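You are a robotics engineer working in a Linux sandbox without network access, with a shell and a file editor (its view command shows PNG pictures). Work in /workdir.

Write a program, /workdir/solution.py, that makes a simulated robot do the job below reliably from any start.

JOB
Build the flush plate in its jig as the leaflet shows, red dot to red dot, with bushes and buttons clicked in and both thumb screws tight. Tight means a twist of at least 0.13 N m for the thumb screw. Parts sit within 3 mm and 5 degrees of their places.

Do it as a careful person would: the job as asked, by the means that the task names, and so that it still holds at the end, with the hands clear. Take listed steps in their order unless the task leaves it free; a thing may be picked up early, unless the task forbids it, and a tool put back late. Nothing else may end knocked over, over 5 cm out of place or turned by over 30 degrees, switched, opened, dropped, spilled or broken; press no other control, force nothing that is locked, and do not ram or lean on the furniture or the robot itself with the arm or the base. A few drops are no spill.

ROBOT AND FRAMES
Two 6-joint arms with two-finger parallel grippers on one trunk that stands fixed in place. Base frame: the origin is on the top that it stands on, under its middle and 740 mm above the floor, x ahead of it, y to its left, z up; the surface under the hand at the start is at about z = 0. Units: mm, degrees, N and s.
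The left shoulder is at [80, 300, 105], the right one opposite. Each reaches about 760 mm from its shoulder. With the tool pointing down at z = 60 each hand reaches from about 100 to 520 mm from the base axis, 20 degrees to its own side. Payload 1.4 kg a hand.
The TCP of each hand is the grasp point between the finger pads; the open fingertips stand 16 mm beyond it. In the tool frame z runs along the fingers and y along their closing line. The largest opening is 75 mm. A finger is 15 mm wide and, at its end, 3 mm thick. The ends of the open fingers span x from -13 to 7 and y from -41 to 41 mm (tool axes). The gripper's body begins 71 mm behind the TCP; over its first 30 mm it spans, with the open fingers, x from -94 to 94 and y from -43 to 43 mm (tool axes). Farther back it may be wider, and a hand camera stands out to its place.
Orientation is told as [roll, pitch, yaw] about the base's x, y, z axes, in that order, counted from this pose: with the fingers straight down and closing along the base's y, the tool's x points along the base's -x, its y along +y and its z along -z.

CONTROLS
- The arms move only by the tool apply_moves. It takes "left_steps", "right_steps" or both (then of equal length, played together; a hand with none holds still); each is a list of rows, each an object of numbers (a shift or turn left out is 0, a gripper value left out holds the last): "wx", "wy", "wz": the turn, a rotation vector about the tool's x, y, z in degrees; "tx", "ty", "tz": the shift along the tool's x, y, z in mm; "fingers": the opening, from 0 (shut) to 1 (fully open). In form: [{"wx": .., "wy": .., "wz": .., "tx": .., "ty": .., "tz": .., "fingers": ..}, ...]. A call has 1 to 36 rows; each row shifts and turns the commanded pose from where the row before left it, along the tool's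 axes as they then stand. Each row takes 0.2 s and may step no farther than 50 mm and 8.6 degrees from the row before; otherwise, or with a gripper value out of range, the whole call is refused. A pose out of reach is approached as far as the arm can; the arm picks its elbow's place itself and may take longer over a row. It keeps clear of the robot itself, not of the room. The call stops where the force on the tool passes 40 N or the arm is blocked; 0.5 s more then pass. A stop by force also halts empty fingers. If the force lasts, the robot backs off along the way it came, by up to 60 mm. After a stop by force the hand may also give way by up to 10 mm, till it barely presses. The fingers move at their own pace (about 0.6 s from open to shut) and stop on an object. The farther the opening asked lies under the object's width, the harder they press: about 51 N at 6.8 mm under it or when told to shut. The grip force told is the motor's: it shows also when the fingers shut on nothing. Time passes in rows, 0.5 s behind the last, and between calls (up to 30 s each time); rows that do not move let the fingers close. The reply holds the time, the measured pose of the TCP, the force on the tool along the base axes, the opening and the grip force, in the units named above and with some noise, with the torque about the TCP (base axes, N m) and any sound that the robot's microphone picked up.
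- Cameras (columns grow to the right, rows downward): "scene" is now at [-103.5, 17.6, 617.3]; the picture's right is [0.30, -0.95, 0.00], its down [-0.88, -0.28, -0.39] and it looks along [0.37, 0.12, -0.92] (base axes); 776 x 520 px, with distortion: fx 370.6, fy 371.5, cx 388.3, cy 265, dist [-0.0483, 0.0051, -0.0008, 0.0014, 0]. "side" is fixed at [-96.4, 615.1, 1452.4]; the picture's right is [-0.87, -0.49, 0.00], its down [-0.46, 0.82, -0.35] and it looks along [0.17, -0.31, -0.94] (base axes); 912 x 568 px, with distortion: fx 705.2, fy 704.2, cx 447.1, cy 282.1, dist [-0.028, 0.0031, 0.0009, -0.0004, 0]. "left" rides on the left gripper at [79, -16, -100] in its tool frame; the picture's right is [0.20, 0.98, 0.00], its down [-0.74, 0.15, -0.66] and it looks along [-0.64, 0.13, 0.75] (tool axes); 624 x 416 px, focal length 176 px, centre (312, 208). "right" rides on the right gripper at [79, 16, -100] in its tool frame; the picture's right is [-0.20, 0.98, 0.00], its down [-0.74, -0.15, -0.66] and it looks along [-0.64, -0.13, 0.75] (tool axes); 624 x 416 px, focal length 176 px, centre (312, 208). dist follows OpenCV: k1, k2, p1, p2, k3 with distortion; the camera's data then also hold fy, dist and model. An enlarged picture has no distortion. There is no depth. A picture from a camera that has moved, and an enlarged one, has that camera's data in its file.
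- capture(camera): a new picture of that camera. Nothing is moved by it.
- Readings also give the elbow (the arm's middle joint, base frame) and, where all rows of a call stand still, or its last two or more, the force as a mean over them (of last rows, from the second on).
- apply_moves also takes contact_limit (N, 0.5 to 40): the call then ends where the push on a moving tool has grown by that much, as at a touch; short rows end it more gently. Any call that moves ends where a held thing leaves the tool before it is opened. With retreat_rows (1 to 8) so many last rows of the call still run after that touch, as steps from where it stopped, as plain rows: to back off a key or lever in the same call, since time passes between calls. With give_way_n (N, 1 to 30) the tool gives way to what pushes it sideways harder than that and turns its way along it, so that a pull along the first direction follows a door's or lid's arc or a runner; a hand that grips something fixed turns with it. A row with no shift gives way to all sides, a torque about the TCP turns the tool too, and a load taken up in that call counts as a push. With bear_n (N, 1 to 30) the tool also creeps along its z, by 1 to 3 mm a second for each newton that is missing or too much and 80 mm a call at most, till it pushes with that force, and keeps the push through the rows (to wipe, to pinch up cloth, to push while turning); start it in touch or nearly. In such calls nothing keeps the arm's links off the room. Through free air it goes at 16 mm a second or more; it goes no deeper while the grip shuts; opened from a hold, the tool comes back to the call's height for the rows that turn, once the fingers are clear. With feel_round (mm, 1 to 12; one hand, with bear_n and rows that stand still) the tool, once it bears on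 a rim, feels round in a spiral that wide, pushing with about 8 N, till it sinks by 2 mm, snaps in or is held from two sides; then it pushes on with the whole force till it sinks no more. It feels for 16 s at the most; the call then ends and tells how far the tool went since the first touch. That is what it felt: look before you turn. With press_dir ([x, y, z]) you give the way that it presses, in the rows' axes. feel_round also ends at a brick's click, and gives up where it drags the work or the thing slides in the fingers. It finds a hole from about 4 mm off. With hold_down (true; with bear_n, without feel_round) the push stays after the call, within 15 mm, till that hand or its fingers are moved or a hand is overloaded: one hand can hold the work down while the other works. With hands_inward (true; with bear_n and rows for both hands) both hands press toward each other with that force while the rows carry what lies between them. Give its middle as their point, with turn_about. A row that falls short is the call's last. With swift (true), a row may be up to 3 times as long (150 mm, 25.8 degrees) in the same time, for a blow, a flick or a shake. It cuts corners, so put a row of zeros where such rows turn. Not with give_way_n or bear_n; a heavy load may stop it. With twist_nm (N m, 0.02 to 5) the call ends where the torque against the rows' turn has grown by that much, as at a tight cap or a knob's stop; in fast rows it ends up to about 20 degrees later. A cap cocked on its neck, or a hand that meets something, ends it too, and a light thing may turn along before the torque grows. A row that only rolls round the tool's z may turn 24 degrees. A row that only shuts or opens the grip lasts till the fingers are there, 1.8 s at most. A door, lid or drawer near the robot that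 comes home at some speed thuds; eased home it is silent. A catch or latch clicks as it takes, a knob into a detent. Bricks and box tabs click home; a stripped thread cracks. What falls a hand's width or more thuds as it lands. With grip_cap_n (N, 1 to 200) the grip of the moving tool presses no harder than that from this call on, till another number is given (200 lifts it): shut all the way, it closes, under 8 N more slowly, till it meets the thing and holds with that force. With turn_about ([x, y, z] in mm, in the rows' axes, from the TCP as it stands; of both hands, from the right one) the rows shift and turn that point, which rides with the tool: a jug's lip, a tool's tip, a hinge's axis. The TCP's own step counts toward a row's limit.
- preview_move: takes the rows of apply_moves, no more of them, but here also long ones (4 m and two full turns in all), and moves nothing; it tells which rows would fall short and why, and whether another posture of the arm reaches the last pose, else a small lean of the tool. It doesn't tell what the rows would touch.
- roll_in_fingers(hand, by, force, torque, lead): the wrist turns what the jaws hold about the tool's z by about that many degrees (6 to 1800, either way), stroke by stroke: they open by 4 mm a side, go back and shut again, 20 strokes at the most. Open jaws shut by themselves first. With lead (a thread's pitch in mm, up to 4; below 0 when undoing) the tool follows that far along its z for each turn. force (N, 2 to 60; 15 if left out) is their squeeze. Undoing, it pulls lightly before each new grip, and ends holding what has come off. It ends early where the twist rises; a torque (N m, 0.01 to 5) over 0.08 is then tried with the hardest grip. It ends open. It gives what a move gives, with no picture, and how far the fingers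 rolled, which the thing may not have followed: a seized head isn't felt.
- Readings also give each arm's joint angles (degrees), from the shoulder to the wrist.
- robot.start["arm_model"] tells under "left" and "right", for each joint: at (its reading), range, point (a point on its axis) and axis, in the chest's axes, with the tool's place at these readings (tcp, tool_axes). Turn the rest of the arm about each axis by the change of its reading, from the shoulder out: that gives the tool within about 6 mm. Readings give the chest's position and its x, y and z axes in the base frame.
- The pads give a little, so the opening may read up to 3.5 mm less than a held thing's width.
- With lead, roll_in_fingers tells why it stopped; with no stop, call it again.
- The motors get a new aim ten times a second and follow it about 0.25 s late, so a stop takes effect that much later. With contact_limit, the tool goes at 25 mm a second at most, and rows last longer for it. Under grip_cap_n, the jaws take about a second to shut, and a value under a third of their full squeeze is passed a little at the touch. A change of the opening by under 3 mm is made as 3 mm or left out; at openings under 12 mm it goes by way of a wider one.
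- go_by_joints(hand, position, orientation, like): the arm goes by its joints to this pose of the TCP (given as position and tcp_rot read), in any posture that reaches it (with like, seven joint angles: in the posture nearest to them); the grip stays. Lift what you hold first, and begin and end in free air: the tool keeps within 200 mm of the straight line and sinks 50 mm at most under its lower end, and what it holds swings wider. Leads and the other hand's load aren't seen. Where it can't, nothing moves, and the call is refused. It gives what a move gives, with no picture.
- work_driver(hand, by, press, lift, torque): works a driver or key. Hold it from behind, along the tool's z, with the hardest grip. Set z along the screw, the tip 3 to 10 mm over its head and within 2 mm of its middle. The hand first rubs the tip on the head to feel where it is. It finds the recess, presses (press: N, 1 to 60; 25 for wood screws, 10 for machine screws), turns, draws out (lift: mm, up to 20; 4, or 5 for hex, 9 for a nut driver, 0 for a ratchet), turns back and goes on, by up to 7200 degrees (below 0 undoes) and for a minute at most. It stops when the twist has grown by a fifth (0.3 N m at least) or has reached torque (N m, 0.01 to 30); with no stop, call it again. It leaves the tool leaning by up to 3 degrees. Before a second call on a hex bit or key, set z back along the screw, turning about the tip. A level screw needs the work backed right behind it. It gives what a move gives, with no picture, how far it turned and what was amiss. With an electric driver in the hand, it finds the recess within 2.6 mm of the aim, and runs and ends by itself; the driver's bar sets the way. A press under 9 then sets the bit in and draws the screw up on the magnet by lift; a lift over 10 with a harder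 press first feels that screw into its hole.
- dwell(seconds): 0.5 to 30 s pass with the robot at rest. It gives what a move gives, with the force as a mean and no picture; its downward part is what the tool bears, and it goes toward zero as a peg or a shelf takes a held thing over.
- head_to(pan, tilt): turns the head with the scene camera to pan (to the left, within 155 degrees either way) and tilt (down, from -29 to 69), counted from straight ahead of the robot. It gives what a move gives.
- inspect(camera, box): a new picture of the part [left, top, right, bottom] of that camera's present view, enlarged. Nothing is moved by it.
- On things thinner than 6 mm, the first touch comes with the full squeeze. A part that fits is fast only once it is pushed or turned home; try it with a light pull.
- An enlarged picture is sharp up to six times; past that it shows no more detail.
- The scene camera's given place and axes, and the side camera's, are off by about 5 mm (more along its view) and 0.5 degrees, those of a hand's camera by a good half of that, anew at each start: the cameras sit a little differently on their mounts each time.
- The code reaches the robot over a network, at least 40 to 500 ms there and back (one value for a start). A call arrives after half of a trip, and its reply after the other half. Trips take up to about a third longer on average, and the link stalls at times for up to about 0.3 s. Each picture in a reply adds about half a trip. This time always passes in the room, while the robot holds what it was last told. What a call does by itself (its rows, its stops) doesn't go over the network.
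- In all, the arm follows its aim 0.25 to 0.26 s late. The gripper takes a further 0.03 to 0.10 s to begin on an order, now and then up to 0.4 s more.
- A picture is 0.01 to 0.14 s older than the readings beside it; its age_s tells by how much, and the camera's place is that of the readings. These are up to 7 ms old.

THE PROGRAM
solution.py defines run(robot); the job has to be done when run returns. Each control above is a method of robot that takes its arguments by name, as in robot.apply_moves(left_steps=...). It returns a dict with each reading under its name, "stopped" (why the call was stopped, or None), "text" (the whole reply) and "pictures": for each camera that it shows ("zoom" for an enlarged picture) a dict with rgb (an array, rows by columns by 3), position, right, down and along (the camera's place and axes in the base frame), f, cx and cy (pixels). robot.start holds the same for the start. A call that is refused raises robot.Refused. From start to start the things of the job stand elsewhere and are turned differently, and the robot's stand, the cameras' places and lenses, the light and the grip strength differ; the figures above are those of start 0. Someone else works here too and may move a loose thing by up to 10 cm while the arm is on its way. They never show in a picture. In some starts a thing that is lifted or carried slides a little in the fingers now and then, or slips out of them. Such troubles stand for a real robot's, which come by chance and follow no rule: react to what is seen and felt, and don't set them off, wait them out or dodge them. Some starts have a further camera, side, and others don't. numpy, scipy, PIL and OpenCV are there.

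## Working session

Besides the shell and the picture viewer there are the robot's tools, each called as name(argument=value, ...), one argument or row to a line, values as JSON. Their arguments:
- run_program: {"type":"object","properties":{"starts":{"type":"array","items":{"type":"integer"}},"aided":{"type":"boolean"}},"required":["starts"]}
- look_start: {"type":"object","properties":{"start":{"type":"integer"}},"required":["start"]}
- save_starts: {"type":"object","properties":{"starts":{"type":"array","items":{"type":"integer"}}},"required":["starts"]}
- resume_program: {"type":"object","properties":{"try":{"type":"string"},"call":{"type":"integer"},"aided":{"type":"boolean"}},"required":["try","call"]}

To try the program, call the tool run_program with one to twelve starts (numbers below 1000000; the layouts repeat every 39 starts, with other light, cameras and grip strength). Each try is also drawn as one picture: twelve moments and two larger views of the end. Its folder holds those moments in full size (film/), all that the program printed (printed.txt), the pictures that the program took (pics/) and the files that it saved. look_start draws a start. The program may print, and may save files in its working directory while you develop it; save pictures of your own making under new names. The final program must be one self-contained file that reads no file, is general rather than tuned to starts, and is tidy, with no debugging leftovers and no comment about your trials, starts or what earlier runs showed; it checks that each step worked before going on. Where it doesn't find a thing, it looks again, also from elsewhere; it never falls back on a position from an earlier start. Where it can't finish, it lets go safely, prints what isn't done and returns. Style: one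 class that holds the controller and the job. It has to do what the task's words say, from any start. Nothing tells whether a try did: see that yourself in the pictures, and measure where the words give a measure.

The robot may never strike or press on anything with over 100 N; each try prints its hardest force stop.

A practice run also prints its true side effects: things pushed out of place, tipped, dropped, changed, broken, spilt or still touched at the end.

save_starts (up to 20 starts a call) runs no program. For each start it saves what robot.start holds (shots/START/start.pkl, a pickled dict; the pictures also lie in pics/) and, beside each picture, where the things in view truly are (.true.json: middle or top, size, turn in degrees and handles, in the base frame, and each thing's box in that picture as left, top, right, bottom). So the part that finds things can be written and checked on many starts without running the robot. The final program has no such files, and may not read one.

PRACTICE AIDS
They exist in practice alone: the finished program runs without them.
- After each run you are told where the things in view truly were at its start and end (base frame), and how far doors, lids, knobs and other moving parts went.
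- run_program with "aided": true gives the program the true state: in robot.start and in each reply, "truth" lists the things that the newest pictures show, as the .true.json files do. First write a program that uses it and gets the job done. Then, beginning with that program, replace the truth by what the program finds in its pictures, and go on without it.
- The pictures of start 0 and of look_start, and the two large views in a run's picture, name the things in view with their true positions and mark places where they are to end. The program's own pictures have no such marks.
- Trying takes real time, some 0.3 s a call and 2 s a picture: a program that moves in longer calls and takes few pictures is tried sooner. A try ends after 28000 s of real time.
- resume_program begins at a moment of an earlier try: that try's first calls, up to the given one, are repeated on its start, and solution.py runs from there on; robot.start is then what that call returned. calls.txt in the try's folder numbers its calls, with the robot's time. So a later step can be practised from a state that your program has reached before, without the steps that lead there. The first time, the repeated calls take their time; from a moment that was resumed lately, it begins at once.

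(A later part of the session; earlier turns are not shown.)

```bash
cd /workdir; wc -l src/* dev/*.py; cat src/a_head* src/b_robot* src/c_parts*
```

```text
   148 src/a_head.py
   159 src/b_robot.py
   199 src/c_parts.py
   204 src/d_vision.py
   424 src/e_class.py
   347 src/f_move.py
   447 src/g_job.py
    47 dev/ba.py
     3 dev/build.py
     6 dev/ed.py
    20 dev/err1.py
    43 dev/err2.py
   121 dev/ex.py
   157 dev/hooks.py
    13 dev/lay.py
    12 dev/mont.py
    58 dev/off.py
    40 dev/off2.py
    13 dev/p1.py
    11 dev/p2.py
    21 dev/p3.py
    10 dev/p4.py
    31 dev/p5.py
    68 dev/ref.py
    28 dev/replay.py
    13 dev/t1.py
    10 dev/t10.py
     5 dev/t11.py
    13 dev/t2.py
    15 dev/t3.py
    25 dev/t4.py
    29 dev/t5.py
    28 dev/t6.py
    25 dev/t7.py
    54 dev/t8.py
    29 dev/t9.py
    11 dev/truth.py
   182 dev/vis.py
  3069 total
"""Builds the flush plate in its jig with a two-armed robot.

Every part has a solid model. The models are fitted to the edges in the
pictures, and one Kalman filter keeps the poses of the parts together with the
errors of the arms and the cameras. Grasps and paths are planned against a
height map of what has been found. Lengths are in mm, angles in degrees, and a
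pose is a 4 x 4 matrix.
"""
from itertools import product
from types import SimpleNamespace

import cv2
import numpy as np
from numpy.linalg import cholesky, inv, norm
from scipy.ndimage import gaussian_filter1d
from scipy.spatial import ConvexHull
from scipy.spatial.transform import Rotation

X, Y, Z = 0, 1, 2


# Poses

def about(axis, degrees):
    """The pose (or poses) turned about one axis."""
    angle = np.radians(np.asarray(degrees, float))
    i, j = (axis + 1) % 3, (axis + 2) % 3
    T = np.tile(np.eye(4), angle.shape + (1, 1))
    T[..., i, i] = T[..., j, j] = np.cos(angle)
    T[..., j, i], T[..., i, j] = np.sin(angle), -np.sin(angle)
    return T


def shift(x=0.0, y=0.0, z=0.0):
    """The pose (or poses) shifted without a turn."""
    offset = np.stack(np.broadcast_arrays(x, y, z), -1)
    T = np.tile(np.eye(4), offset.shape[:-1] + (1, 1))
    T[..., :3, 3] = offset
    return T


def pose(position, rotation):
    T = shift(*position)
    T[:3, :3] = rotation
    return T


def from_twist(twist):
    """The pose of a twist: a shift followed by a rotation vector."""
    return pose(twist[:3], Rotation.from_rotvec(twist[3:], degrees=True).as_matrix())


def to_twist(T):
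    return np.r_[T[:3, 3], Rotation.from_matrix(T[:3, :3]).as_rotvec(degrees=True)]


def adjoint(T):
    """Carries a small twist from the frame T into the frame that T is given in."""
    R = T[:3, :3]
    return np.block([[R, np.radians(np.cross(T[:3, 3], R.T).T)], [np.zeros((3, 3)), R]])


def carry(T, points):
    """The points (n x 3) under the pose or poses T."""
    return np.asarray(points, float) @ np.swapaxes(T[..., :3, :3], -1, -2) + T[..., None, :3, 3]


def from_segment(points, start, end):
    """Distances of points from the line segment between start and end."""
    line = end - start
    share = np.clip(((points - start) * line).sum(-1) / (line * line).sum(-1), 0, 1)
    return norm(points - start - share[..., None] * line, axis=-1)


# Solid models: unions of convex solids, each given by its corners

def box(x0, x1, y0, y1, z0, z1):
    return np.array(list(product((x0, x1), (y0, y1), (z0, z1))), float)


def lathe(profile, x=0.0, y=0.0, sides=24):
    """A round solid about a vertical axis, from (radius, height) pairs."""
    angle = np.arange(sides) * 2 * np.pi / sides
    ring = np.c_[np.cos(angle), np.sin(angle), 0 * angle] * 2 / (1 + np.cos(np.pi / sides))
    return np.vstack([radius * ring + (x, y, z) for radius, z in profile])


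def capsule(start, end, radius):
    corners = np.array([c for c in product((-1, 0, 1), repeat=3) if any(c)])
    ball = radius * corners / norm(corners, axis=1)[:, None]
    return np.vstack([ball + start, ball + end])


def planes_of(solid):
    planes = ConvexHull(solid).equations
    return planes[np.unique(np.round(planes, 3) + 0.0, axis=0, return_index=True)[1]]


def model_of(solids, rings=(), step=4.0):
    """Samples the edges of the solids and of level circles (x, y, z, radius).

    An edge sample holds its point, its direction, the normals of its two
    faces, whether it is sharp, and its weight.
    """
    rows = []
    for solid in solids:
        hull = ConvexHull(solid)
        for i, k in product(range(len(hull.neighbors)), range(3)):
            j = hull.neighbors[i, k]
            one, other = hull.equations[[i, j], :3]
            if j > i and one @ other < 0.9999:
                a, b = solid[np.delete(hull.simplices[i], k)]
                length = norm(b - a)
                count = max(1, round(length / step))
                tail = np.r_[(b - a) / length, one, other, one @ other < 0.85, min(1, length / step)]
                rows += [np.r_[a + (b - a) * (n + 0.5) / count, tail] for n in range(count)]
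    edges = np.array(rows)
    hulls = [planes_of(solid) for solid in solids]
    for hull, (one, other) in product(hulls, ((6, 9), (9, 6))):
        probe = edges[:, :3] + 0.2 * edges[:, one:one + 3] - 0.1 * edges[:, other:other + 3]
        edges = edges[(probe @ hull[:, :3].T + hull[:, 3]).max(1) > 0]
    rows = list(edges)
    for x, y, z, radius in rings:
        for a in np.linspace(0, 2 * np.pi, max(12, round(2 * np.pi * radius / step)), endpoint=False):
            c, s = np.cos(a), np.sin(a)
            rows.append(np.r_[x + radius * c, y + radius * s, z, -s, c, 0, 0, 0, 1, 0, 0, 1, 1, 1])
    corners = np.vstack(solids)
    middle = (corners.min(0) + corners.max(0)) / 2
    return SimpleNamespace(solids=solids, hulls=hulls, edges=np.array(rows), corners=corners,
                           middle=middle, radius=norm(corners - middle, axis=1).max())


def hidden(points, eye, hulls):
    """Which points lie behind one of the hulls, as seen from the eye."""
    result = np.zeros(len(points), bool)
    for hull in hulls:
        near = points @ hull[:, :3].T + hull[:, 3] + 0.15
        far = hull[:, :3] @ eye + hull[:, 3] + 0.15
        if (far < 0).all():
            continue
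        with np.errstate(divide="ignore", invalid="ignore"):
            crossing = near / (near - far)
        enter = np.where((near > 0) & (far <= 0), crossing, 0).max(1)
        leave = np.where((near <= 0) & (far > 0), crossing, 1).min(1)
        result |= (enter < leave) & ~((near > 0) & (far > 0)).any(1)
    return result


# The robot

HANDS = ("left", "right")
OTHER = {"left": "right", "right": "left"}
SIDE = {"left": 1, "right": -1}
BASE = {hand: np.array([60.0, 300.0 * side, 105.0]) for hand, side in SIDE.items()}
ROOT = {hand: shift(*place) for hand, place in BASE.items()}
DOWN = about(Y, 180)
TOOL = DOWN @ shift(44, 0, 166.2)
# Each joint: its place in the link before it, its axis, and its angle at zero.
JOINTS = (((0, 0, 0), Z, 0), ((20, 0, 0), Y, 0), ((0, 0, 264), Y, -90),
          ((245, 0, 60), Y, -90), ((0, 0, -74), X, 0), ((0, 0, 0), Z, 0))
LIMITS = np.array([(-146, 146), (-88, 118), (28, 175), (-84, 84), (-86, 86), (-118, 118)], float)
# The posture in which the tool's position is read best.
HOME = np.array([0, 18, 90, 72, 0, 0], float)
# How far each joint trails its command through friction, and its stiffness in N mm a degree.
DRAG = np.array([0.13, 0.3, 0.25, 0.27, 0.32, 0.3])
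STIFFNESS = np.repeat([1400.0, 175.0], 3)
MAST = np.array([(0, 0, 0), (-155, 0, 600)], float)
FULL_OPENING = 75.0
FINGER_TIP = 14.3
# A finger's sections: z, the x of its slanted back, and the y of its two faces.
FINGER = ((FINGER_TIP, -5.1, 0.1, 2.9), (-2.1, -19, 0.1, 5.45), (-13.8, -29.7, 0.9, 7.6),
          (-36.1, -49.5, 2.2, 16.7), (-68, -82, 3.5, 26))
PALM = box(-94, 12, -48, 48, -130, -68)
# Balls (x, y, z, radius) that enclose the open hand, its camera and the wrist.
HAND_BALLS = np.array([(5, 44, -5, 15), (5, -44, -5, 15), (-9, 46, -57, 29), (-9, -46, -57, 29),
                       (-66, 29, -76, 42), (-66, -29, -76, 42), (-10, 0, -95, 46),
                       (82, -17, -116, 26), (-48, 0, -168, 50)], float)


def nearer_hand(point):
    return "left" if point[Y] > 0 else "right"


def reach_to(points):
    """How far the points lie from the nearer arm's axis."""
    return np.min([norm(points[..., :2] - BASE[hand][:2], axis=-1) for hand in HANDS], 0)


def raised(hand, poses, height):
    """Tool poses raised by so much; close to the arm's own base they also draw away from it."""
    away = poses[..., :2, 3] - BASE[hand][:2]
    reach = norm(away, axis=-1)
    share = np.clip(1.2 * (height - 25), 0, np.maximum(160 - reach, 0)) / reach
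    return shift(share * away[..., X], share * away[..., Y], height) @ poses


def frames_of(root, joints):
    """The poses of the six links and of the tool of the arm at the root, for one posture or many."""
    T, frames = root, []
    for n, (place, axis, zero) in enumerate(JOINTS):
        T = T @ shift(*place) @ about(axis, joints[..., n] + zero)
        frames.append(T)
    return frames + [T @ TOOL]


def joints_for(root, tool):
    """The elbow-up posture for a tool pose (or poses); NaN where it is too far."""
    wrist = inv(root) @ tool @ inv(TOOL)
    x, y, z = np.moveaxis(wrist[..., :3, 3], -1, 0)
    swing = np.degrees(np.arctan2(y, x))
    R = about(Z, -swing) @ wrist
    pitch = np.arctan2(R[..., 0, 2], R[..., 2, 2])
    out, up = np.hypot(x, y) - 20 + 74 * np.sin(pitch), z + 74 * np.cos(pitch)
    span = np.hypot(out, up)
    cosine = (264 ** 2 + span ** 2 - 245 ** 2 - 60 ** 2) / (2 * 264 * span)
    lean = np.arctan2(out, up) - np.arccos(np.where(np.abs(cosine) < 1, cosine, np.nan))
    forearm = np.arctan2(264 * np.cos(lean) - up, out - 264 * np.sin(lean)) + np.arctan2(60, 245)
    rest = (lean, forearm - lean + np.pi / 2, pitch - forearm + np.pi / 2,
            -np.arcsin(np.clip(R[..., 1, 2], -1, 1)), np.arctan2(R[..., 1, 0], R[..., 1, 1]))
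    return np.stack([swing, *np.degrees(rest)], -1)


def swings_of(frames, T):
    """The twist in the frame T for one degree of each joint, by columns."""
    return np.array([adjoint(inv(T) @ frame)[:, 3 + axis] for frame, (_, axis, _) in zip(frames, JOINTS)]).T


def rows_of(twists):
    """The rows for these steps of a tool, split where they are too long."""
    rows = []
    for twist in twists:
        parts = int(max(norm(twist[:3]) / 49.5, norm(twist[3:]) / 8.55)) + 1
        rows += [dict(zip(("tx", "ty", "tz", "wx", "wy", "wz"), (twist / parts).tolist())) for _ in range(parts)]
    return rows


def pressing(hand, joints, force):
    """The posture to aim for, so that the soft joints push the tool straight down with that force."""
    frames = frames_of(ROOT[hand], joints)
    levers = [np.cross(frame[..., :3, axis], (frames[6] - frame)[..., :3, 3])[..., Z]
              for frame, (_, axis, _) in zip(frames, JOINTS)]
    return joints - force * np.stack(levers, -1) / STIFFNESS


def finger_lines(side, opening):
    """A finger's corners, by section from the tip back, by back or front edge, by face."""
    return np.array([[[(x, side * (opening / 2 + y), z) for y in (inner, outer)] for x in (back, 6.3)]
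                     for z, back, inner, outer in FINGER])


def fingers_of(opening):
    """The solids of both fingers, those at the tips first."""
    return [finger_lines(side, opening)[n:n + 2].reshape(-1, 3) for n in range(4) for side in (1, -1)]


def camera_housing(hand):
    return box(50, 108, -16 * SIDE[hand] - 22, -16 * SIDE[hand] + 22, -135, -85)


def finger_points(opening):
    """Points that cover the outlines of both fingers, closest together at the tips."""
    points = []
    for side, face in product((1, -1), (0, 0.5, 1)):
        lines = finger_lines(side, opening)
        outline = lines[:, :, 0] * (1 - face) + lines[:, :, 1] * face
        points.append(np.linspace(*outline[0], 5))
        for n in range(2 if face == 0.5 else 0, 4):
            points += list(np.linspace(outline[n], outline[n + 1], (7, 5, 7, 8)[n])[1:])
    return np.vstack(points)


def body_points(hand):
    """Points that cover the edges of the palm and of the camera's housing."""
    return model_of([PALM, camera_housing(hand)], step=14).edges[:, :3]


def balls_of(hand, frames):
    """The centres and radii of balls that enclose the hand, the forearm and the upper arm."""
    shoulder, elbow, wrist = (frame[..., None, :3, 3] for frame in frames[1:4])
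    share = np.linspace(0, 1, 5)[:, None]
    centres = (carry(frames[6], HAND_BALLS[:, :3] * (1, SIDE[hand], 1)),
               wrist + share * (elbow - wrist), elbow + share[1:4] * (shoulder - elbow))
    return np.concatenate(centres, -2), np.r_[HAND_BALLS[:, 3], 45, 42, 42, 50, 55, 45, 40, 40]


def arm_solids(hand, joints):
    """Solids that generously cover an arm without its fingers."""
    frames = frames_of(ROOT[hand], joints)
    shoulder, elbow, wrist, hub = (frame[:3, 3] for frame in frames[1:5])
    foot = BASE[hand] * (1, 1, 0)
    return [box(-38, 38, -103, 103, 0, 4) + foot, lathe([(46, 0), (50, 125)], *foot[:2], 12),
            capsule(shoulder, elbow, 48), capsule(elbow, elbow + 0.25 * (wrist - elbow), 66),
            capsule(elbow, wrist, 52), capsule(wrist, hub, 50),
            carry(frames[6], box(-100, 15, -60, 60, -170, -64)), carry(frames[6], camera_housing(hand))]


def own_clearance(frames, centres, radii):
    """How far the hand keeps from its own upper arm and both arms' bases, and the whole arm from the mast."""
    n = len(HAND_BALLS)
    beyond = np.array([np.abs(centres[..., :n, :] - (46.5, y, 0)) - (19, 65, 55) for y in (-300, 300)])
    base = norm(np.maximum(beyond, 0), axis=-1).min(0) - 29.5
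    upper_arm = from_segment(centres[..., :n, :], *(f[..., None, :3, 3] for f in frames[1:3])) - 36
    foot = from_segment(centres, np.array([0, 0, -20.0]), np.array([0, 0, 41.0])) - 51
    mast = np.minimum(from_segment(centres, *MAST) - 30, foot)
    return np.minimum((np.minimum(base, upper_arm) - radii[:n]).min(-1), (mast - radii).min(-1))


# The parts. In the frame's axes x runs from the large compartment, by the red dot, to the small one.

JIG_TOP, RACK_TOP, FLOOR, PLATE_TOP = 18.0, 30.0, 4.0, 14.0
PEGS = list(product((-14, 40), (-18, 18)))
RACK_PEGS = [(x, 24) for x in (-100, -60, -20, 20)]


def jig_model():
    solids = [box(-160, 160, -80, 80, 0, JIG_TOP)]
    stop = [(out, JIG_TOP + up) for out, up in ((0, 0), (0, 7), (4, 11), (12, 11), (12, 0))]
    for a, b in product((-1, 1), repeat=2):
        solids.append(np.array([(100 * a + d, b * (50.6 + out), z) for d in (-12, 12) for out, z in stop]))
        solids.append(np.array([(a * (130.6 + out), 30 * b + d, z) for d in (-9, 9) for out, z in stop]))
    return model_of(solids, [(62, 0, JIG_TOP, 9), (-62, 0, JIG_TOP, 9), (-60, -66, JIG_TOP, 5.4)])


def rack_model():
    holes = [(-100 + 40 * n, -24, RACK_TOP, 6.6 if n < 2 else 3.7) for n in range(6)]
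    pegs = [lathe([(4.3, RACK_TOP), (4.3, RACK_TOP + 11), (2.2, RACK_TOP + 15)], x, y, 12) for x, y in RACK_PEGS]
    model = model_of([box(-125, 125, -48, 48, 0, RACK_TOP)] + pegs, holes, 3)
    model.edges = model.edges[model.edges[:, Z] <= RACK_TOP]
    return model


def frame_model():
    solids = [box(-130, 130, -50, 50, 0, FLOOR), box(13.5, 20.5, -46, 46, 0, 22)]
    solids += [lathe([(4.3, 0), (4.3, 15), (2.2, 19)], x, y, 16) for x, y in PEGS]
    rings = [(-60, -34, FLOOR, 5)]
    for a in (-1, 1):
        solids += [box(-130, 130, 46 * a, 50 * a, 0, 22), box(126 * a, 130 * a, -46, 46, 0, 22),
                   box(94.6 * a, 98.6 * a, -26, 26, 0, 22), lathe([(8, 0), (8, 22)], 114 * a)]
        rings += [(62 * a, 0, FLOOR, 6.5), (114 * a, 0, 22, 3.2)]
        for b in (-1, 1):
            solids.append(box(78 * a, 92 * a, 7 * b, 12 * b, 0, 25))
            prong = ((3, 25), (3, 30), (5.7, 33), (7, 33), (7, 25))
            solids += [np.array([(85 * a + c * out, b * y, z) for y in (7, 12) for out, z in prong]) for c in (-1, 1)]
    return model_of(solids, rings, 3)


def plate_model():
    solids = [box(-135, -98, -30, 30, 6, 14), box(12, 22, -30, 30, 6, 14), box(98, 135, -30, 30, 6, 14)]
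    for a in (-1, 1):
        solids += [box(-135, 135, 30 * a, 51 * a, 6, 14), box(-135, 135, 51 * a, 55 * a, 0, 14),
                   box(131 * a, 135 * a, -51, 51, 0, 14)]
    return model_of(solids, [(114, 0, 14, 3.7), (-114, 0, 14, 3.7)])


def grasps_of(points, headings, width, tilts, depths, cost=0.0):
    """Tool poses in a part's frame that pinch it at a point, so far above the finger tips.

    The tool closes level, across the heading, and tilts about its closing line.
    """
    grasps = []
    for point, heading, tilt, depth, side in product(points, headings, tilts, depths, (0.5, 3.0)):
        T = shift(*point) @ about(Z, heading) @ DOWN @ about(Y, tilt) @ shift(-side, 0, depth - FINGER_TIP)
        grasps.append(SimpleNamespace(T=T, width=width, cost=cost + 0.2 * (max(depths) - depth) + 0.1 * side))
    return grasps


def pierces(points, model):
    return any(((points @ hull[:, :3].T + hull[:, 3]).max(1) < 0).any() for hull in model.hulls)


def set_down(model, T):
    """The pose T, shifted so that the model stands on the origin."""
    return shift(*-carry(T, [model.middle])[0, :2], -carry(T, model.corners)[:, Z].min()) @ T


def kind_of(model, colour, rests, grasps=(), spins=1, entry=0, early=0, squeeze=30, support=0.45, merit=0.66,
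            hangs=False, dot=None, mirror=None):
    """A kind of part.

    rests: the ways it can lie on a level surface; spins: its symmetry about z;
    entry: how far it goes straight down into its place; early: how far above
    its place it may be let go; squeeze: the grip in N; support: the share of
    its edges that a picture of it shows at least; hangs: whether it can stand
    with its shank in a hole; dot: where its red dot is; mirror: its top face,
    if that mirrors the table when the part lies on its side.
    """
    grasps = [grasp for grasp in grasps if not pierces(carry(grasp.T, finger_points(grasp.width + 1.5)), model)]
    rests = [set_down(model, T) for T in rests]
    return SimpleNamespace(model=model, colour=colour, rests=rests, spins=about(Z, np.arange(0, 360, 360 / spins)),
                           grasps=np.array([g.T for g in grasps]), widths=np.array([g.width for g in grasps]),
                           costs=np.array([g.cost for g in grasps]), entry=entry, early=early, squeeze=squeeze,
                           support=support, merit=merit, hangs=hangs, dot=dot, mirror=mirror)


def all_kinds():
    up, over, lying = np.eye(4), about(Y, 180), about(Y, 90)
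    some, any_tilt = np.arange(-45, 46, 7.5), np.arange(-180, 180, 7.5)
    across, along = (0, 180), (90, 270)
    bush = model_of([lathe([(8.96, 0.05), (8.96, 9.93)]), lathe([(4.6, -8), (6, -5), (6, 0)])], [(0, 0, 8.5, 3.5)], 1.5)
    bush.hulls[0] = planes_of(lathe([(9, 0), (9, 8.5)]))
    rod = model_of([lathe([(6.92, 0.1), (6.92, 8.85)]), lathe([(1.4, -26), (3, -23), (3, 0)], sides=16)], step=1.5)
    screw = model_of([lathe([(11.1, 0), (11.1, 10.4), (10.7, 11.3), (9.9, 12)]),
                      lathe([(1.4, -18), (3, -16), (3, 0)], sides=16)], step=1.5)
    spring = model_of([lathe([(5.8, 0), (6.3, 1.2), (6.3, 29.4)])], [(0, 0, 29.6, 5)], 1.5)
    pins = carry(about(X, 90), lathe([(2.3, -12), (2.3, 12)], sides=16))
    rocker = model_of([box(-33.1, 4.7, -5.9, 5.9, -4.42, 4.4), pins], step=1.5)
    kinds = {
        "jig": kind_of(jig_model(), "wood", [up], dot=(-60, -66, JIG_TOP)),
        "rack": kind_of(rack_model(), "wood", [up]),
        "frame": kind_of(frame_model(), "grey", [up],
                         grasps_of([(17, 0, 16)], along, 7, some, (7,))
                         + grasps_of([(-3, -48, 16), (-3, 48, 16)], across, 4, some, (6,), 3),
                         entry=12, squeeze=60, dot=(-60, -34, FLOOR)),
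        "plate": kind_of(plate_model(), "grey", [up],
                         grasps_of([(17, 0, 10)], along, 10, some, (5,))
                         + grasps_of(product((-35, 0, 17), (-42.5, 42.5), (9,)), across, 25, some, (5,), 3),
                         entry=14, squeeze=60),
        "bush": kind_of(bush, "grey", [up, over, lying], grasps_of([(0, 0, 7.5)], (0,), 18, any_tilt, (3, 4)),
                        spins=24, entry=8, squeeze=60, hangs=True),
        "rocker": kind_of(rocker, "orange", [up],
                          grasps_of([(-21, 0, 2.5), (-26, 0, 2.5)], across, 12, some, (2, 3.5, 5))
                          + grasps_of([(-14.2, 0, 2.5)], along, 38, some, (2, 3.5, 5), 2), entry=8, merit=0.55),
        "spring": kind_of(spring, "grey", [up, lying], grasps_of([(0, 0, 26)], (0,), 14, any_tilt, (3.5, 5)),
                          spins=24, entry=15, early=5, squeeze=20, support=0.35),
        "screw": kind_of(screw, "grey", [lying, over],
                         grasps_of([(0, 0, 6)], (0,), 22, any_tilt, (3.5, 5.5))
                         + grasps_of([(0, 0, -9)], (0,), 6, any_tilt, (3.5, 5), 1.5),
                         spins=24, entry=12, early=4, support=0.35, merit=0.47, hangs=True, mirror=lathe([(10, 12)])),
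    }
    for colour in ("blue", "green"):
        kinds[colour + " rod"] = kind_of(
            rod, colour, [about(Y, 80), over],
            grasps_of([(0, 0, 4.5)], (0,), 14, any_tilt, (2.5, 3.5, 5))
            + grasps_of([(0, 0, -9)], (0,), 6, any_tilt, (2, 3.5), 1.5),
            spins=24, entry=26, early=12, merit=0.55, hangs=True)
    for size, half in (("large", 54.1), ("small", 37.1)):
        kinds[size + " button"] = kind_of(
            model_of([box(-half, half, -29.1, 29.1, 0.2, 15.7)], step=3), "grey", [up],
            grasps_of([(0, 0, 13)], (0,), 59, some, (3, 4.5)), spins=2, entry=7, early=2, squeeze=40)
    return kinds


def rests_of(kind, step, hanging=False):
    """The poses in which a part can stand at the origin, turned in steps of so many degrees."""
    poses = []
    for rest in kind.rests + ([np.eye(4)] if hanging else []):
        period = 360 / len(kind.spins) if abs(rest[Z, Z]) > 0.9 else 360
        poses += list(about(Z, np.arange(0, period if period > 90 else 1, step)) @ rest)
    return poses


def resting(kind, sideways=50.0, turn=30.0):
    """The doubt of a part's pose on a level surface."""
    tilt = np.degrees(0.4 / kind.model.radius)
    return sideways, sideways, 0.3, tilt, tilt, turn


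KINDS = all_kinds()
# Kinds that look alike from afar are told apart together, the big ones first.
LOOKALIKES = (("jig", "rack"), ("frame", "plate", "large button", "small button"), ("bush", "screw", "spring"),
              ("rocker",), ("blue rod",), ("green rod",))
# The leaflet's stages: in each, the parts, what they go into, and their places there.
LEAFLET = ([("frame", "jig", shift(z=JIG_TOP))],
           [("bush", "frame", shift(x, 0, FLOOR)) for x in (-62, 62)],
           [("blue rod", "frame", shift(-62, 0, FLOOR + 10)), ("green rod", "frame", shift(62, 0, FLOOR + 10))],
           [("rocker", "frame", about(Z, turn) @ shift(85, 0, 27.5)) for turn in (180, 0)],
           [("spring", "frame", shift(x, y, FLOOR)) for x, y in PEGS],
           [("plate", "frame", shift(z=16))],
           [("screw", "plate", shift(x, 0, PLATE_TOP + 6)) for x in (-114, 114)],
           [("large button", "plate", shift(-43, 0, 7)), ("small button", "plate", shift(60, 0, 7))])
# The parts that click home: the height of their top, and how far apart the fingers press on it.
CLICKS = {"bush": (10, 8), "large button": (16, 30), "small button": (16, 30)}

# The maps of the room, seen from above.
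CELL = 5
ROOM_X, ROOM_Y = np.arange(-500, 1100, CELL), np.arange(-1300, 1300, CELL)
CORNER = np.array([ROOM_X[0], ROOM_Y[0]])


def read_map(grid, points, cell=1):
    """The values of a map of the room under the points."""
    at = np.rint(np.nan_to_num(points[..., :2] - CORNER) / cell).astype(int)
    return grid[np.clip(at[..., Y], 0, grid.shape[0] - 1), np.clip(at[..., X], 0, grid.shape[1] - 1)]


def disc(diameter):
    return cv2.getStructuringElement(cv2.MORPH_ELLIPSE, (diameter // CELL | 1,) * 2)


SLACK = (0.3, 0.3, 0.35, 0.5, 0.5, 0.5)
PICTURE_NOISE = (0.12, 0.12, 0.12, 0.05, 0.05, 0.05)
IN_HAND = (0.7, 0.3, 0.7, 1.2, 1.5, 1.2)
SLIDE = (0.3, 0.3, 0.3, 0.5, 0.5, 0.5)
SLIP = (3, 0.3, 3, 1, 8, 1)
NUDGE = (2, 2, 0, 0, 0, 0.7)
PLAY = (0.4, 0.4, 0, 0, 0, 0.15)
DEPTH_DOUBT = 0.015
DETOUR = 2.5
LEAFLET_LEAN = 0.42
TWIST = 0.16
HOVER = 55
PECKS = ((0, 0), (2, 0), (-2, 0), (0, 1.5), (0, -1.5), (4, 0), (-4, 0), (2.5, 2), (-2.5, -2), (2.5, -2), (-2.5, 2))
PARKING = (62, 5)
FOLDED = np.array([0, -35, 120, 70, 0, 0], float)
```

```bash
cd /workdir; cat src/d_vision*
```

```text
# Pictures

# Typical logarithms of red over green and of blue over green.
COLOURS = dict(table=(-0.3, -0.13), grey=(-0.01, -0.03), wood=(0.17, -0.38), orange=(0.68, -0.78),
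               red=(1.1, 0.0), blue=(-0.55, 0.45), green=(-0.72, -0.52))


def chroma_of(rgb):
    level = np.log(cv2.GaussianBlur(rgb.astype(np.float32), (0, 0), 0.8) + 8)
    return level[..., ::2] - level[..., 1:2]


def colour_cast(rgb):
    """How a camera tints its pictures, judged by the table."""
    off = (chroma_of(rgb) - COLOURS["table"]).reshape(-1, 2)
    cast = np.zeros(2)
    for _ in range(3):
        near = off[norm(off - cast, axis=1) < 0.13]
        cast = np.median(near, axis=0) if len(near) > 2000 else cast
    return cast


def view_of(picture, camera, cast):
    """A picture with its lens, its given pose, its tones for edges and its colour classes."""
    u, _, vt = np.linalg.svd(np.c_[picture["right"], picture["down"], picture["along"]])
    rgb = picture["rgb"]
    mix = np.array([(0.3, 0.45, 0.25), (1.2, -1.2, 0), (0.5, 0.5, -1)], np.float32)
    hues = (np.array(list(COLOURS.values())) + cast).astype(np.float32)
    return SimpleNamespace(
        camera=camera, given=pose(picture["position"], u @ vt), size=np.array(rgb.shape[1::-1]),
        focus=np.array([picture["f"], picture.get("fy", picture["f"])]),
        centre=np.array([picture["cx"], picture["cy"]]) - 0.5, radial=picture.get("dist", (0, 0))[:2],
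        tone=cv2.GaussianBlur(rgb.astype(np.float32), (0, 0), 0.6) @ mix.T,
        classes=(chroma_of(rgb) @ hues.T - (hues * hues).sum(1) / 2).argmax(2))


def coloured(view, colour):
    return view.classes == list(COLOURS).index(colour)


def project(view, points):
    """Pixel coordinates of points in the base frame."""
    local = (points - view.eye[:3, 3]) @ view.eye[:3, :3]
    ray = np.clip(local[..., :2] / np.maximum(local[..., 2:], 1e-3), -20, 20)
    square = np.minimum((ray * ray).sum(-1, keepdims=True), 4)
    return view.centre + view.focus * ray * (1 + view.radial[0] * square + view.radial[1] * square ** 2)


def sample(image, pixels):
    pixels = pixels.astype(np.float32)
    return cv2.remap(np.asarray(image, np.float32), pixels[..., 0], pixels[..., 1], cv2.INTER_LINEAR)


def fill(image, points, value, margin=0):
    """Paints the convex hull of points (in pixels), widened by the margin."""
    outline = cv2.convexHull(np.round(points * 16).astype(np.int32))
    cv2.fillConvexPoly(image, outline, value, cv2.LINE_8, 4)
    if margin:
        cv2.polylines(image, [outline], True, value, round(2 * margin), cv2.LINE_8, 4)


def paint(mask, view, solid, margin):
    """Marks the pixels that show a solid, of which a part may lie behind the camera."""
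    depth = (solid - view.eye[:3, 3]) @ view.eye[:3, Z] - 15
    front, behind = solid[depth > 0], solid[depth <= 0]
    share = depth[depth > 0, None] / (depth[depth > 0, None] - depth[depth <= 0])
    cut = front[:, None] + share[..., None] * (behind - front[:, None])
    if len(front):
        fill(mask, project(view, np.vstack([front, *cut])), 1, margin)


def level_grid(xs, ys, z):
    return np.stack(np.broadcast_arrays(xs[None], ys[:, None], z), -1).astype(float)


def visible_edges(view, model, T, blockers):
    edges = model.edges
    eye = (inv(T) @ view.eye)[:3, 3]
    one, other = (((eye - edges[:, :3]) * edges[:, n:n + 3]).sum(1) > 0 for n in (6, 9))
    pixels = project(view, carry(T, edges[:, :3]))
    inside = ((pixels > 5) & (pixels < view.size - 6)).all(1)
    edges = edges[((one != other) | (one & (edges[:, 12] > 0))) & inside]
    edges = edges[~hidden(edges[:, :3], eye, model.hulls)]
    return edges[~hidden(carry(T, edges[:, :3]), view.eye[:3, 3], blockers)]


def edge_slopes(view, edges, T):
    """Each edge's pixel, its normal there, and how far a twist of the model moves it."""
    points = carry(T, edges[:, :3])
    pixels = project(view, points)
    along = project(view, points + 0.1 * edges[:, 3:6] @ T[:3, :3].T) - pixels
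    across = along[:, ::-1] * (1, -1) / (norm(along, axis=1)[:, None] + 1e-9)
    slope = 100 * ((project(view, points + 0.01 * T[:3, :3].T[:, None]) - pixels) * across).sum(2).T
    return pixels, across, np.c_[slope, np.radians(np.cross(edges[:, :3], slope))]


def edge_peaks(view, pixels, across, span):
    """The strength (0 to 1) and exact offset of the picture's edges along each normal."""
    line = pixels[:, None] + np.arange(-span - 2, span + 3)[:, None] * across[:, None]
    line = np.clip(line, 1.5, view.size - 2.5)
    strips = [sample(view.tone, line + n * across[:, None, ::-1] * (1, -1)) for n in (-1.5, 0, 1.5)]
    tone = sum(strips) / 3
    aslant = norm(strips[2] - strips[0], axis=2)[:, 1:-1] / 3
    step = np.maximum(norm(tone[:, 2:] - tone[:, :-2], axis=2) / 2 - 0.7 * aslant, 0)
    before, here, after = step[:, :-2], step[:, 1:-1], step[:, 2:]
    peak = (here > before) & (here >= after)
    offset = np.where(peak, (before - after) / np.minimum(2 * (before + after) - 4 * here, -1e-9), 0)
    contrast = (here / (tone[:, 2:-2, 0] + 12)) ** 2
    return peak * contrast / (contrast + 0.025 ** 2), np.arange(-span, span + 1) + offset


def search_edges(view, edges, T, basis, reach):
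    """Tries random twists, ever finer, for the one that puts most edges on the picture's."""
    random = np.random.default_rng(0)
    edges = edges[random.permutation(len(edges))[:400]]
    pixels, across, slopes = edge_slopes(view, edges, T)
    slopes = slopes @ basis.T
    bounds = np.eye(6) + (basis / reach) @ (basis / reach).T
    scatter = cholesky(inv(bounds))
    spread = np.sqrt(((slopes @ scatter) ** 2).sum(1).mean())
    span, blur = int(np.clip(3.5 * spread, 6, 110)), max(1.0, spread / 4)
    strength = edge_peaks(view, pixels, across, span)[0]
    weight = edges[:, 13] / edges[:, 13].sum()
    tries = np.vstack([np.zeros(6), random.normal(size=(1500, 6)) @ scatter.T])
    while True:
        soft = np.minimum(gaussian_filter1d(strength, blur, mode="constant") * blur * 2.5, 1)
        at = np.clip(np.rint(tries @ slopes.T).astype(int) + span, 0, 2 * span)
        score = soft[np.arange(len(edges)), at] @ weight - 0.004 * (tries @ bounds * tries).sum(1)
        best = tries[np.argsort(-score)[:12]]
        if blur <= 1:
            return best[0]
        scatter = cholesky(inv(slopes.T @ slopes * 6 / len(slopes) / blur ** 2 + 4 * bounds))
        tries = np.vstack([best, np.repeat(best, 50, 0) + random.normal(size=(600, 6)) @ scatter.T])
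        blur = max(1.0, blur * 0.75)


def fit_edges(view, model, start, doubt, blockers, reach):
    """Fits a model to a picture, from a pose whose twist has the covariance doubt.

    The twist found (x) and its covariance are in units of the rows of basis;
    support is the share of the visible edges that the picture bears out.
    """
    basis = cholesky(doubt).T
    fit = SimpleNamespace(T=start, basis=basis, x=np.zeros(6), covariance=np.eye(6), support=0.0, seen=0.0)
    edges = visible_edges(view, model, start, blockers)
    if len(edges) < 12:
        return fit
    swivel = min(np.degrees(reach / model.radius), 12)
    x = search_edges(view, edges, start, basis, np.repeat([reach, swivel], 3))
    edges = visible_edges(view, model, start @ from_twist(x @ basis), blockers)
    if len(edges) < 12:
        return fit
    for width in (3.0, 2.0, 1.4, 1.0):
        pixels, across, slopes = edge_slopes(view, edges, start @ from_twist(x @ basis))
        slopes = slopes @ basis.T
        strength, offsets = edge_peaks(view, pixels, across, 7)
        change = np.zeros(6)
        for _ in range(4):
            likely = strength * np.exp(-0.5 * ((offsets - (slopes @ change)[:, None]) / width) ** 2)
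            miss = offsets[np.arange(len(edges)), likely.argmax(1)]
            weight = likely.max(1) * edges[:, 13]
            gain = slopes.T * weight * min(1, 60 / len(edges)) / (0.6 * width) ** 2
            information = gain @ slopes + np.eye(6)
            change = np.linalg.solve(information, gain @ miss - x)
        x = x + change
    fit.T, fit.x, fit.covariance = start @ from_twist(x @ basis), x, inv(information)
    fit.support = weight.sum() / edges[:, 13].sum()
    fit.seen = edges[:, 13].sum() / visible_edges(view, model, fit.T, ())[:, 13].sum()
    return fit


def match_outline(view, evidence, kind, rests, around):
    """Slides the model's outline over the evidence (+1 for, -1 against), seen from above.

    Each rest is a pose at the origin; the best few are given, shifted to where
    they fit, with their scores (1 at most).
    """
    model = kind.model
    cell = max(0.7, model.radius / 36)
    half, slide = int(1.7 * model.radius / cell) + 6, int((0.8 * model.radius + 8) / cell) + 1
    steps = np.arange(-half - slide, half + slide + 1) * cell
    patch = sample(evidence, project(view, level_grid(around[0] + steps, around[1] + steps, around[2])))
    ray = view.eye[:3, 3] - around
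    rim = cv2.getStructuringElement(cv2.MORPH_ELLIPSE, (9, 9))
    found = []

    def shadow(corners):
        return (corners[:, :2] - np.outer(corners[:, Z] - around[Z], ray[:2] / ray[Z])) / cell + half

    for rest in rests:
        inside = np.zeros((2 * half + 1,) * 2, np.uint8)
        for solid in model.solids:
            fill(inside, shadow(carry(rest, solid)), 1)
        outside = cv2.dilate(inside, rim) - inside
        if kind.mirror is not None and rest[Z, Z] < 0.5 and rest[:3, Z] @ ray > 0:
            fill(inside, shadow(carry(rest, kind.mirror)), 0)
        template = (inside / inside.sum() - outside / outside.sum()) / 2
        _, score, _, at = cv2.minMaxLoc(cv2.matchTemplate(patch, template.astype(np.float32), cv2.TM_CCORR))
        found.append((score, shift(*(around[:2] + (np.array(at) - slide) * cell)) @ rest))
    found.sort(key=lambda entry: -entry[0])
    attitudes = {round(T[Z, Z]): (score, T) for score, T in found[:2:-1]}
    return [(score, T) for score, T in found[:3] + list(attitudes.values()) if score > max(0.2, found[0][0] - 0.15)]
```

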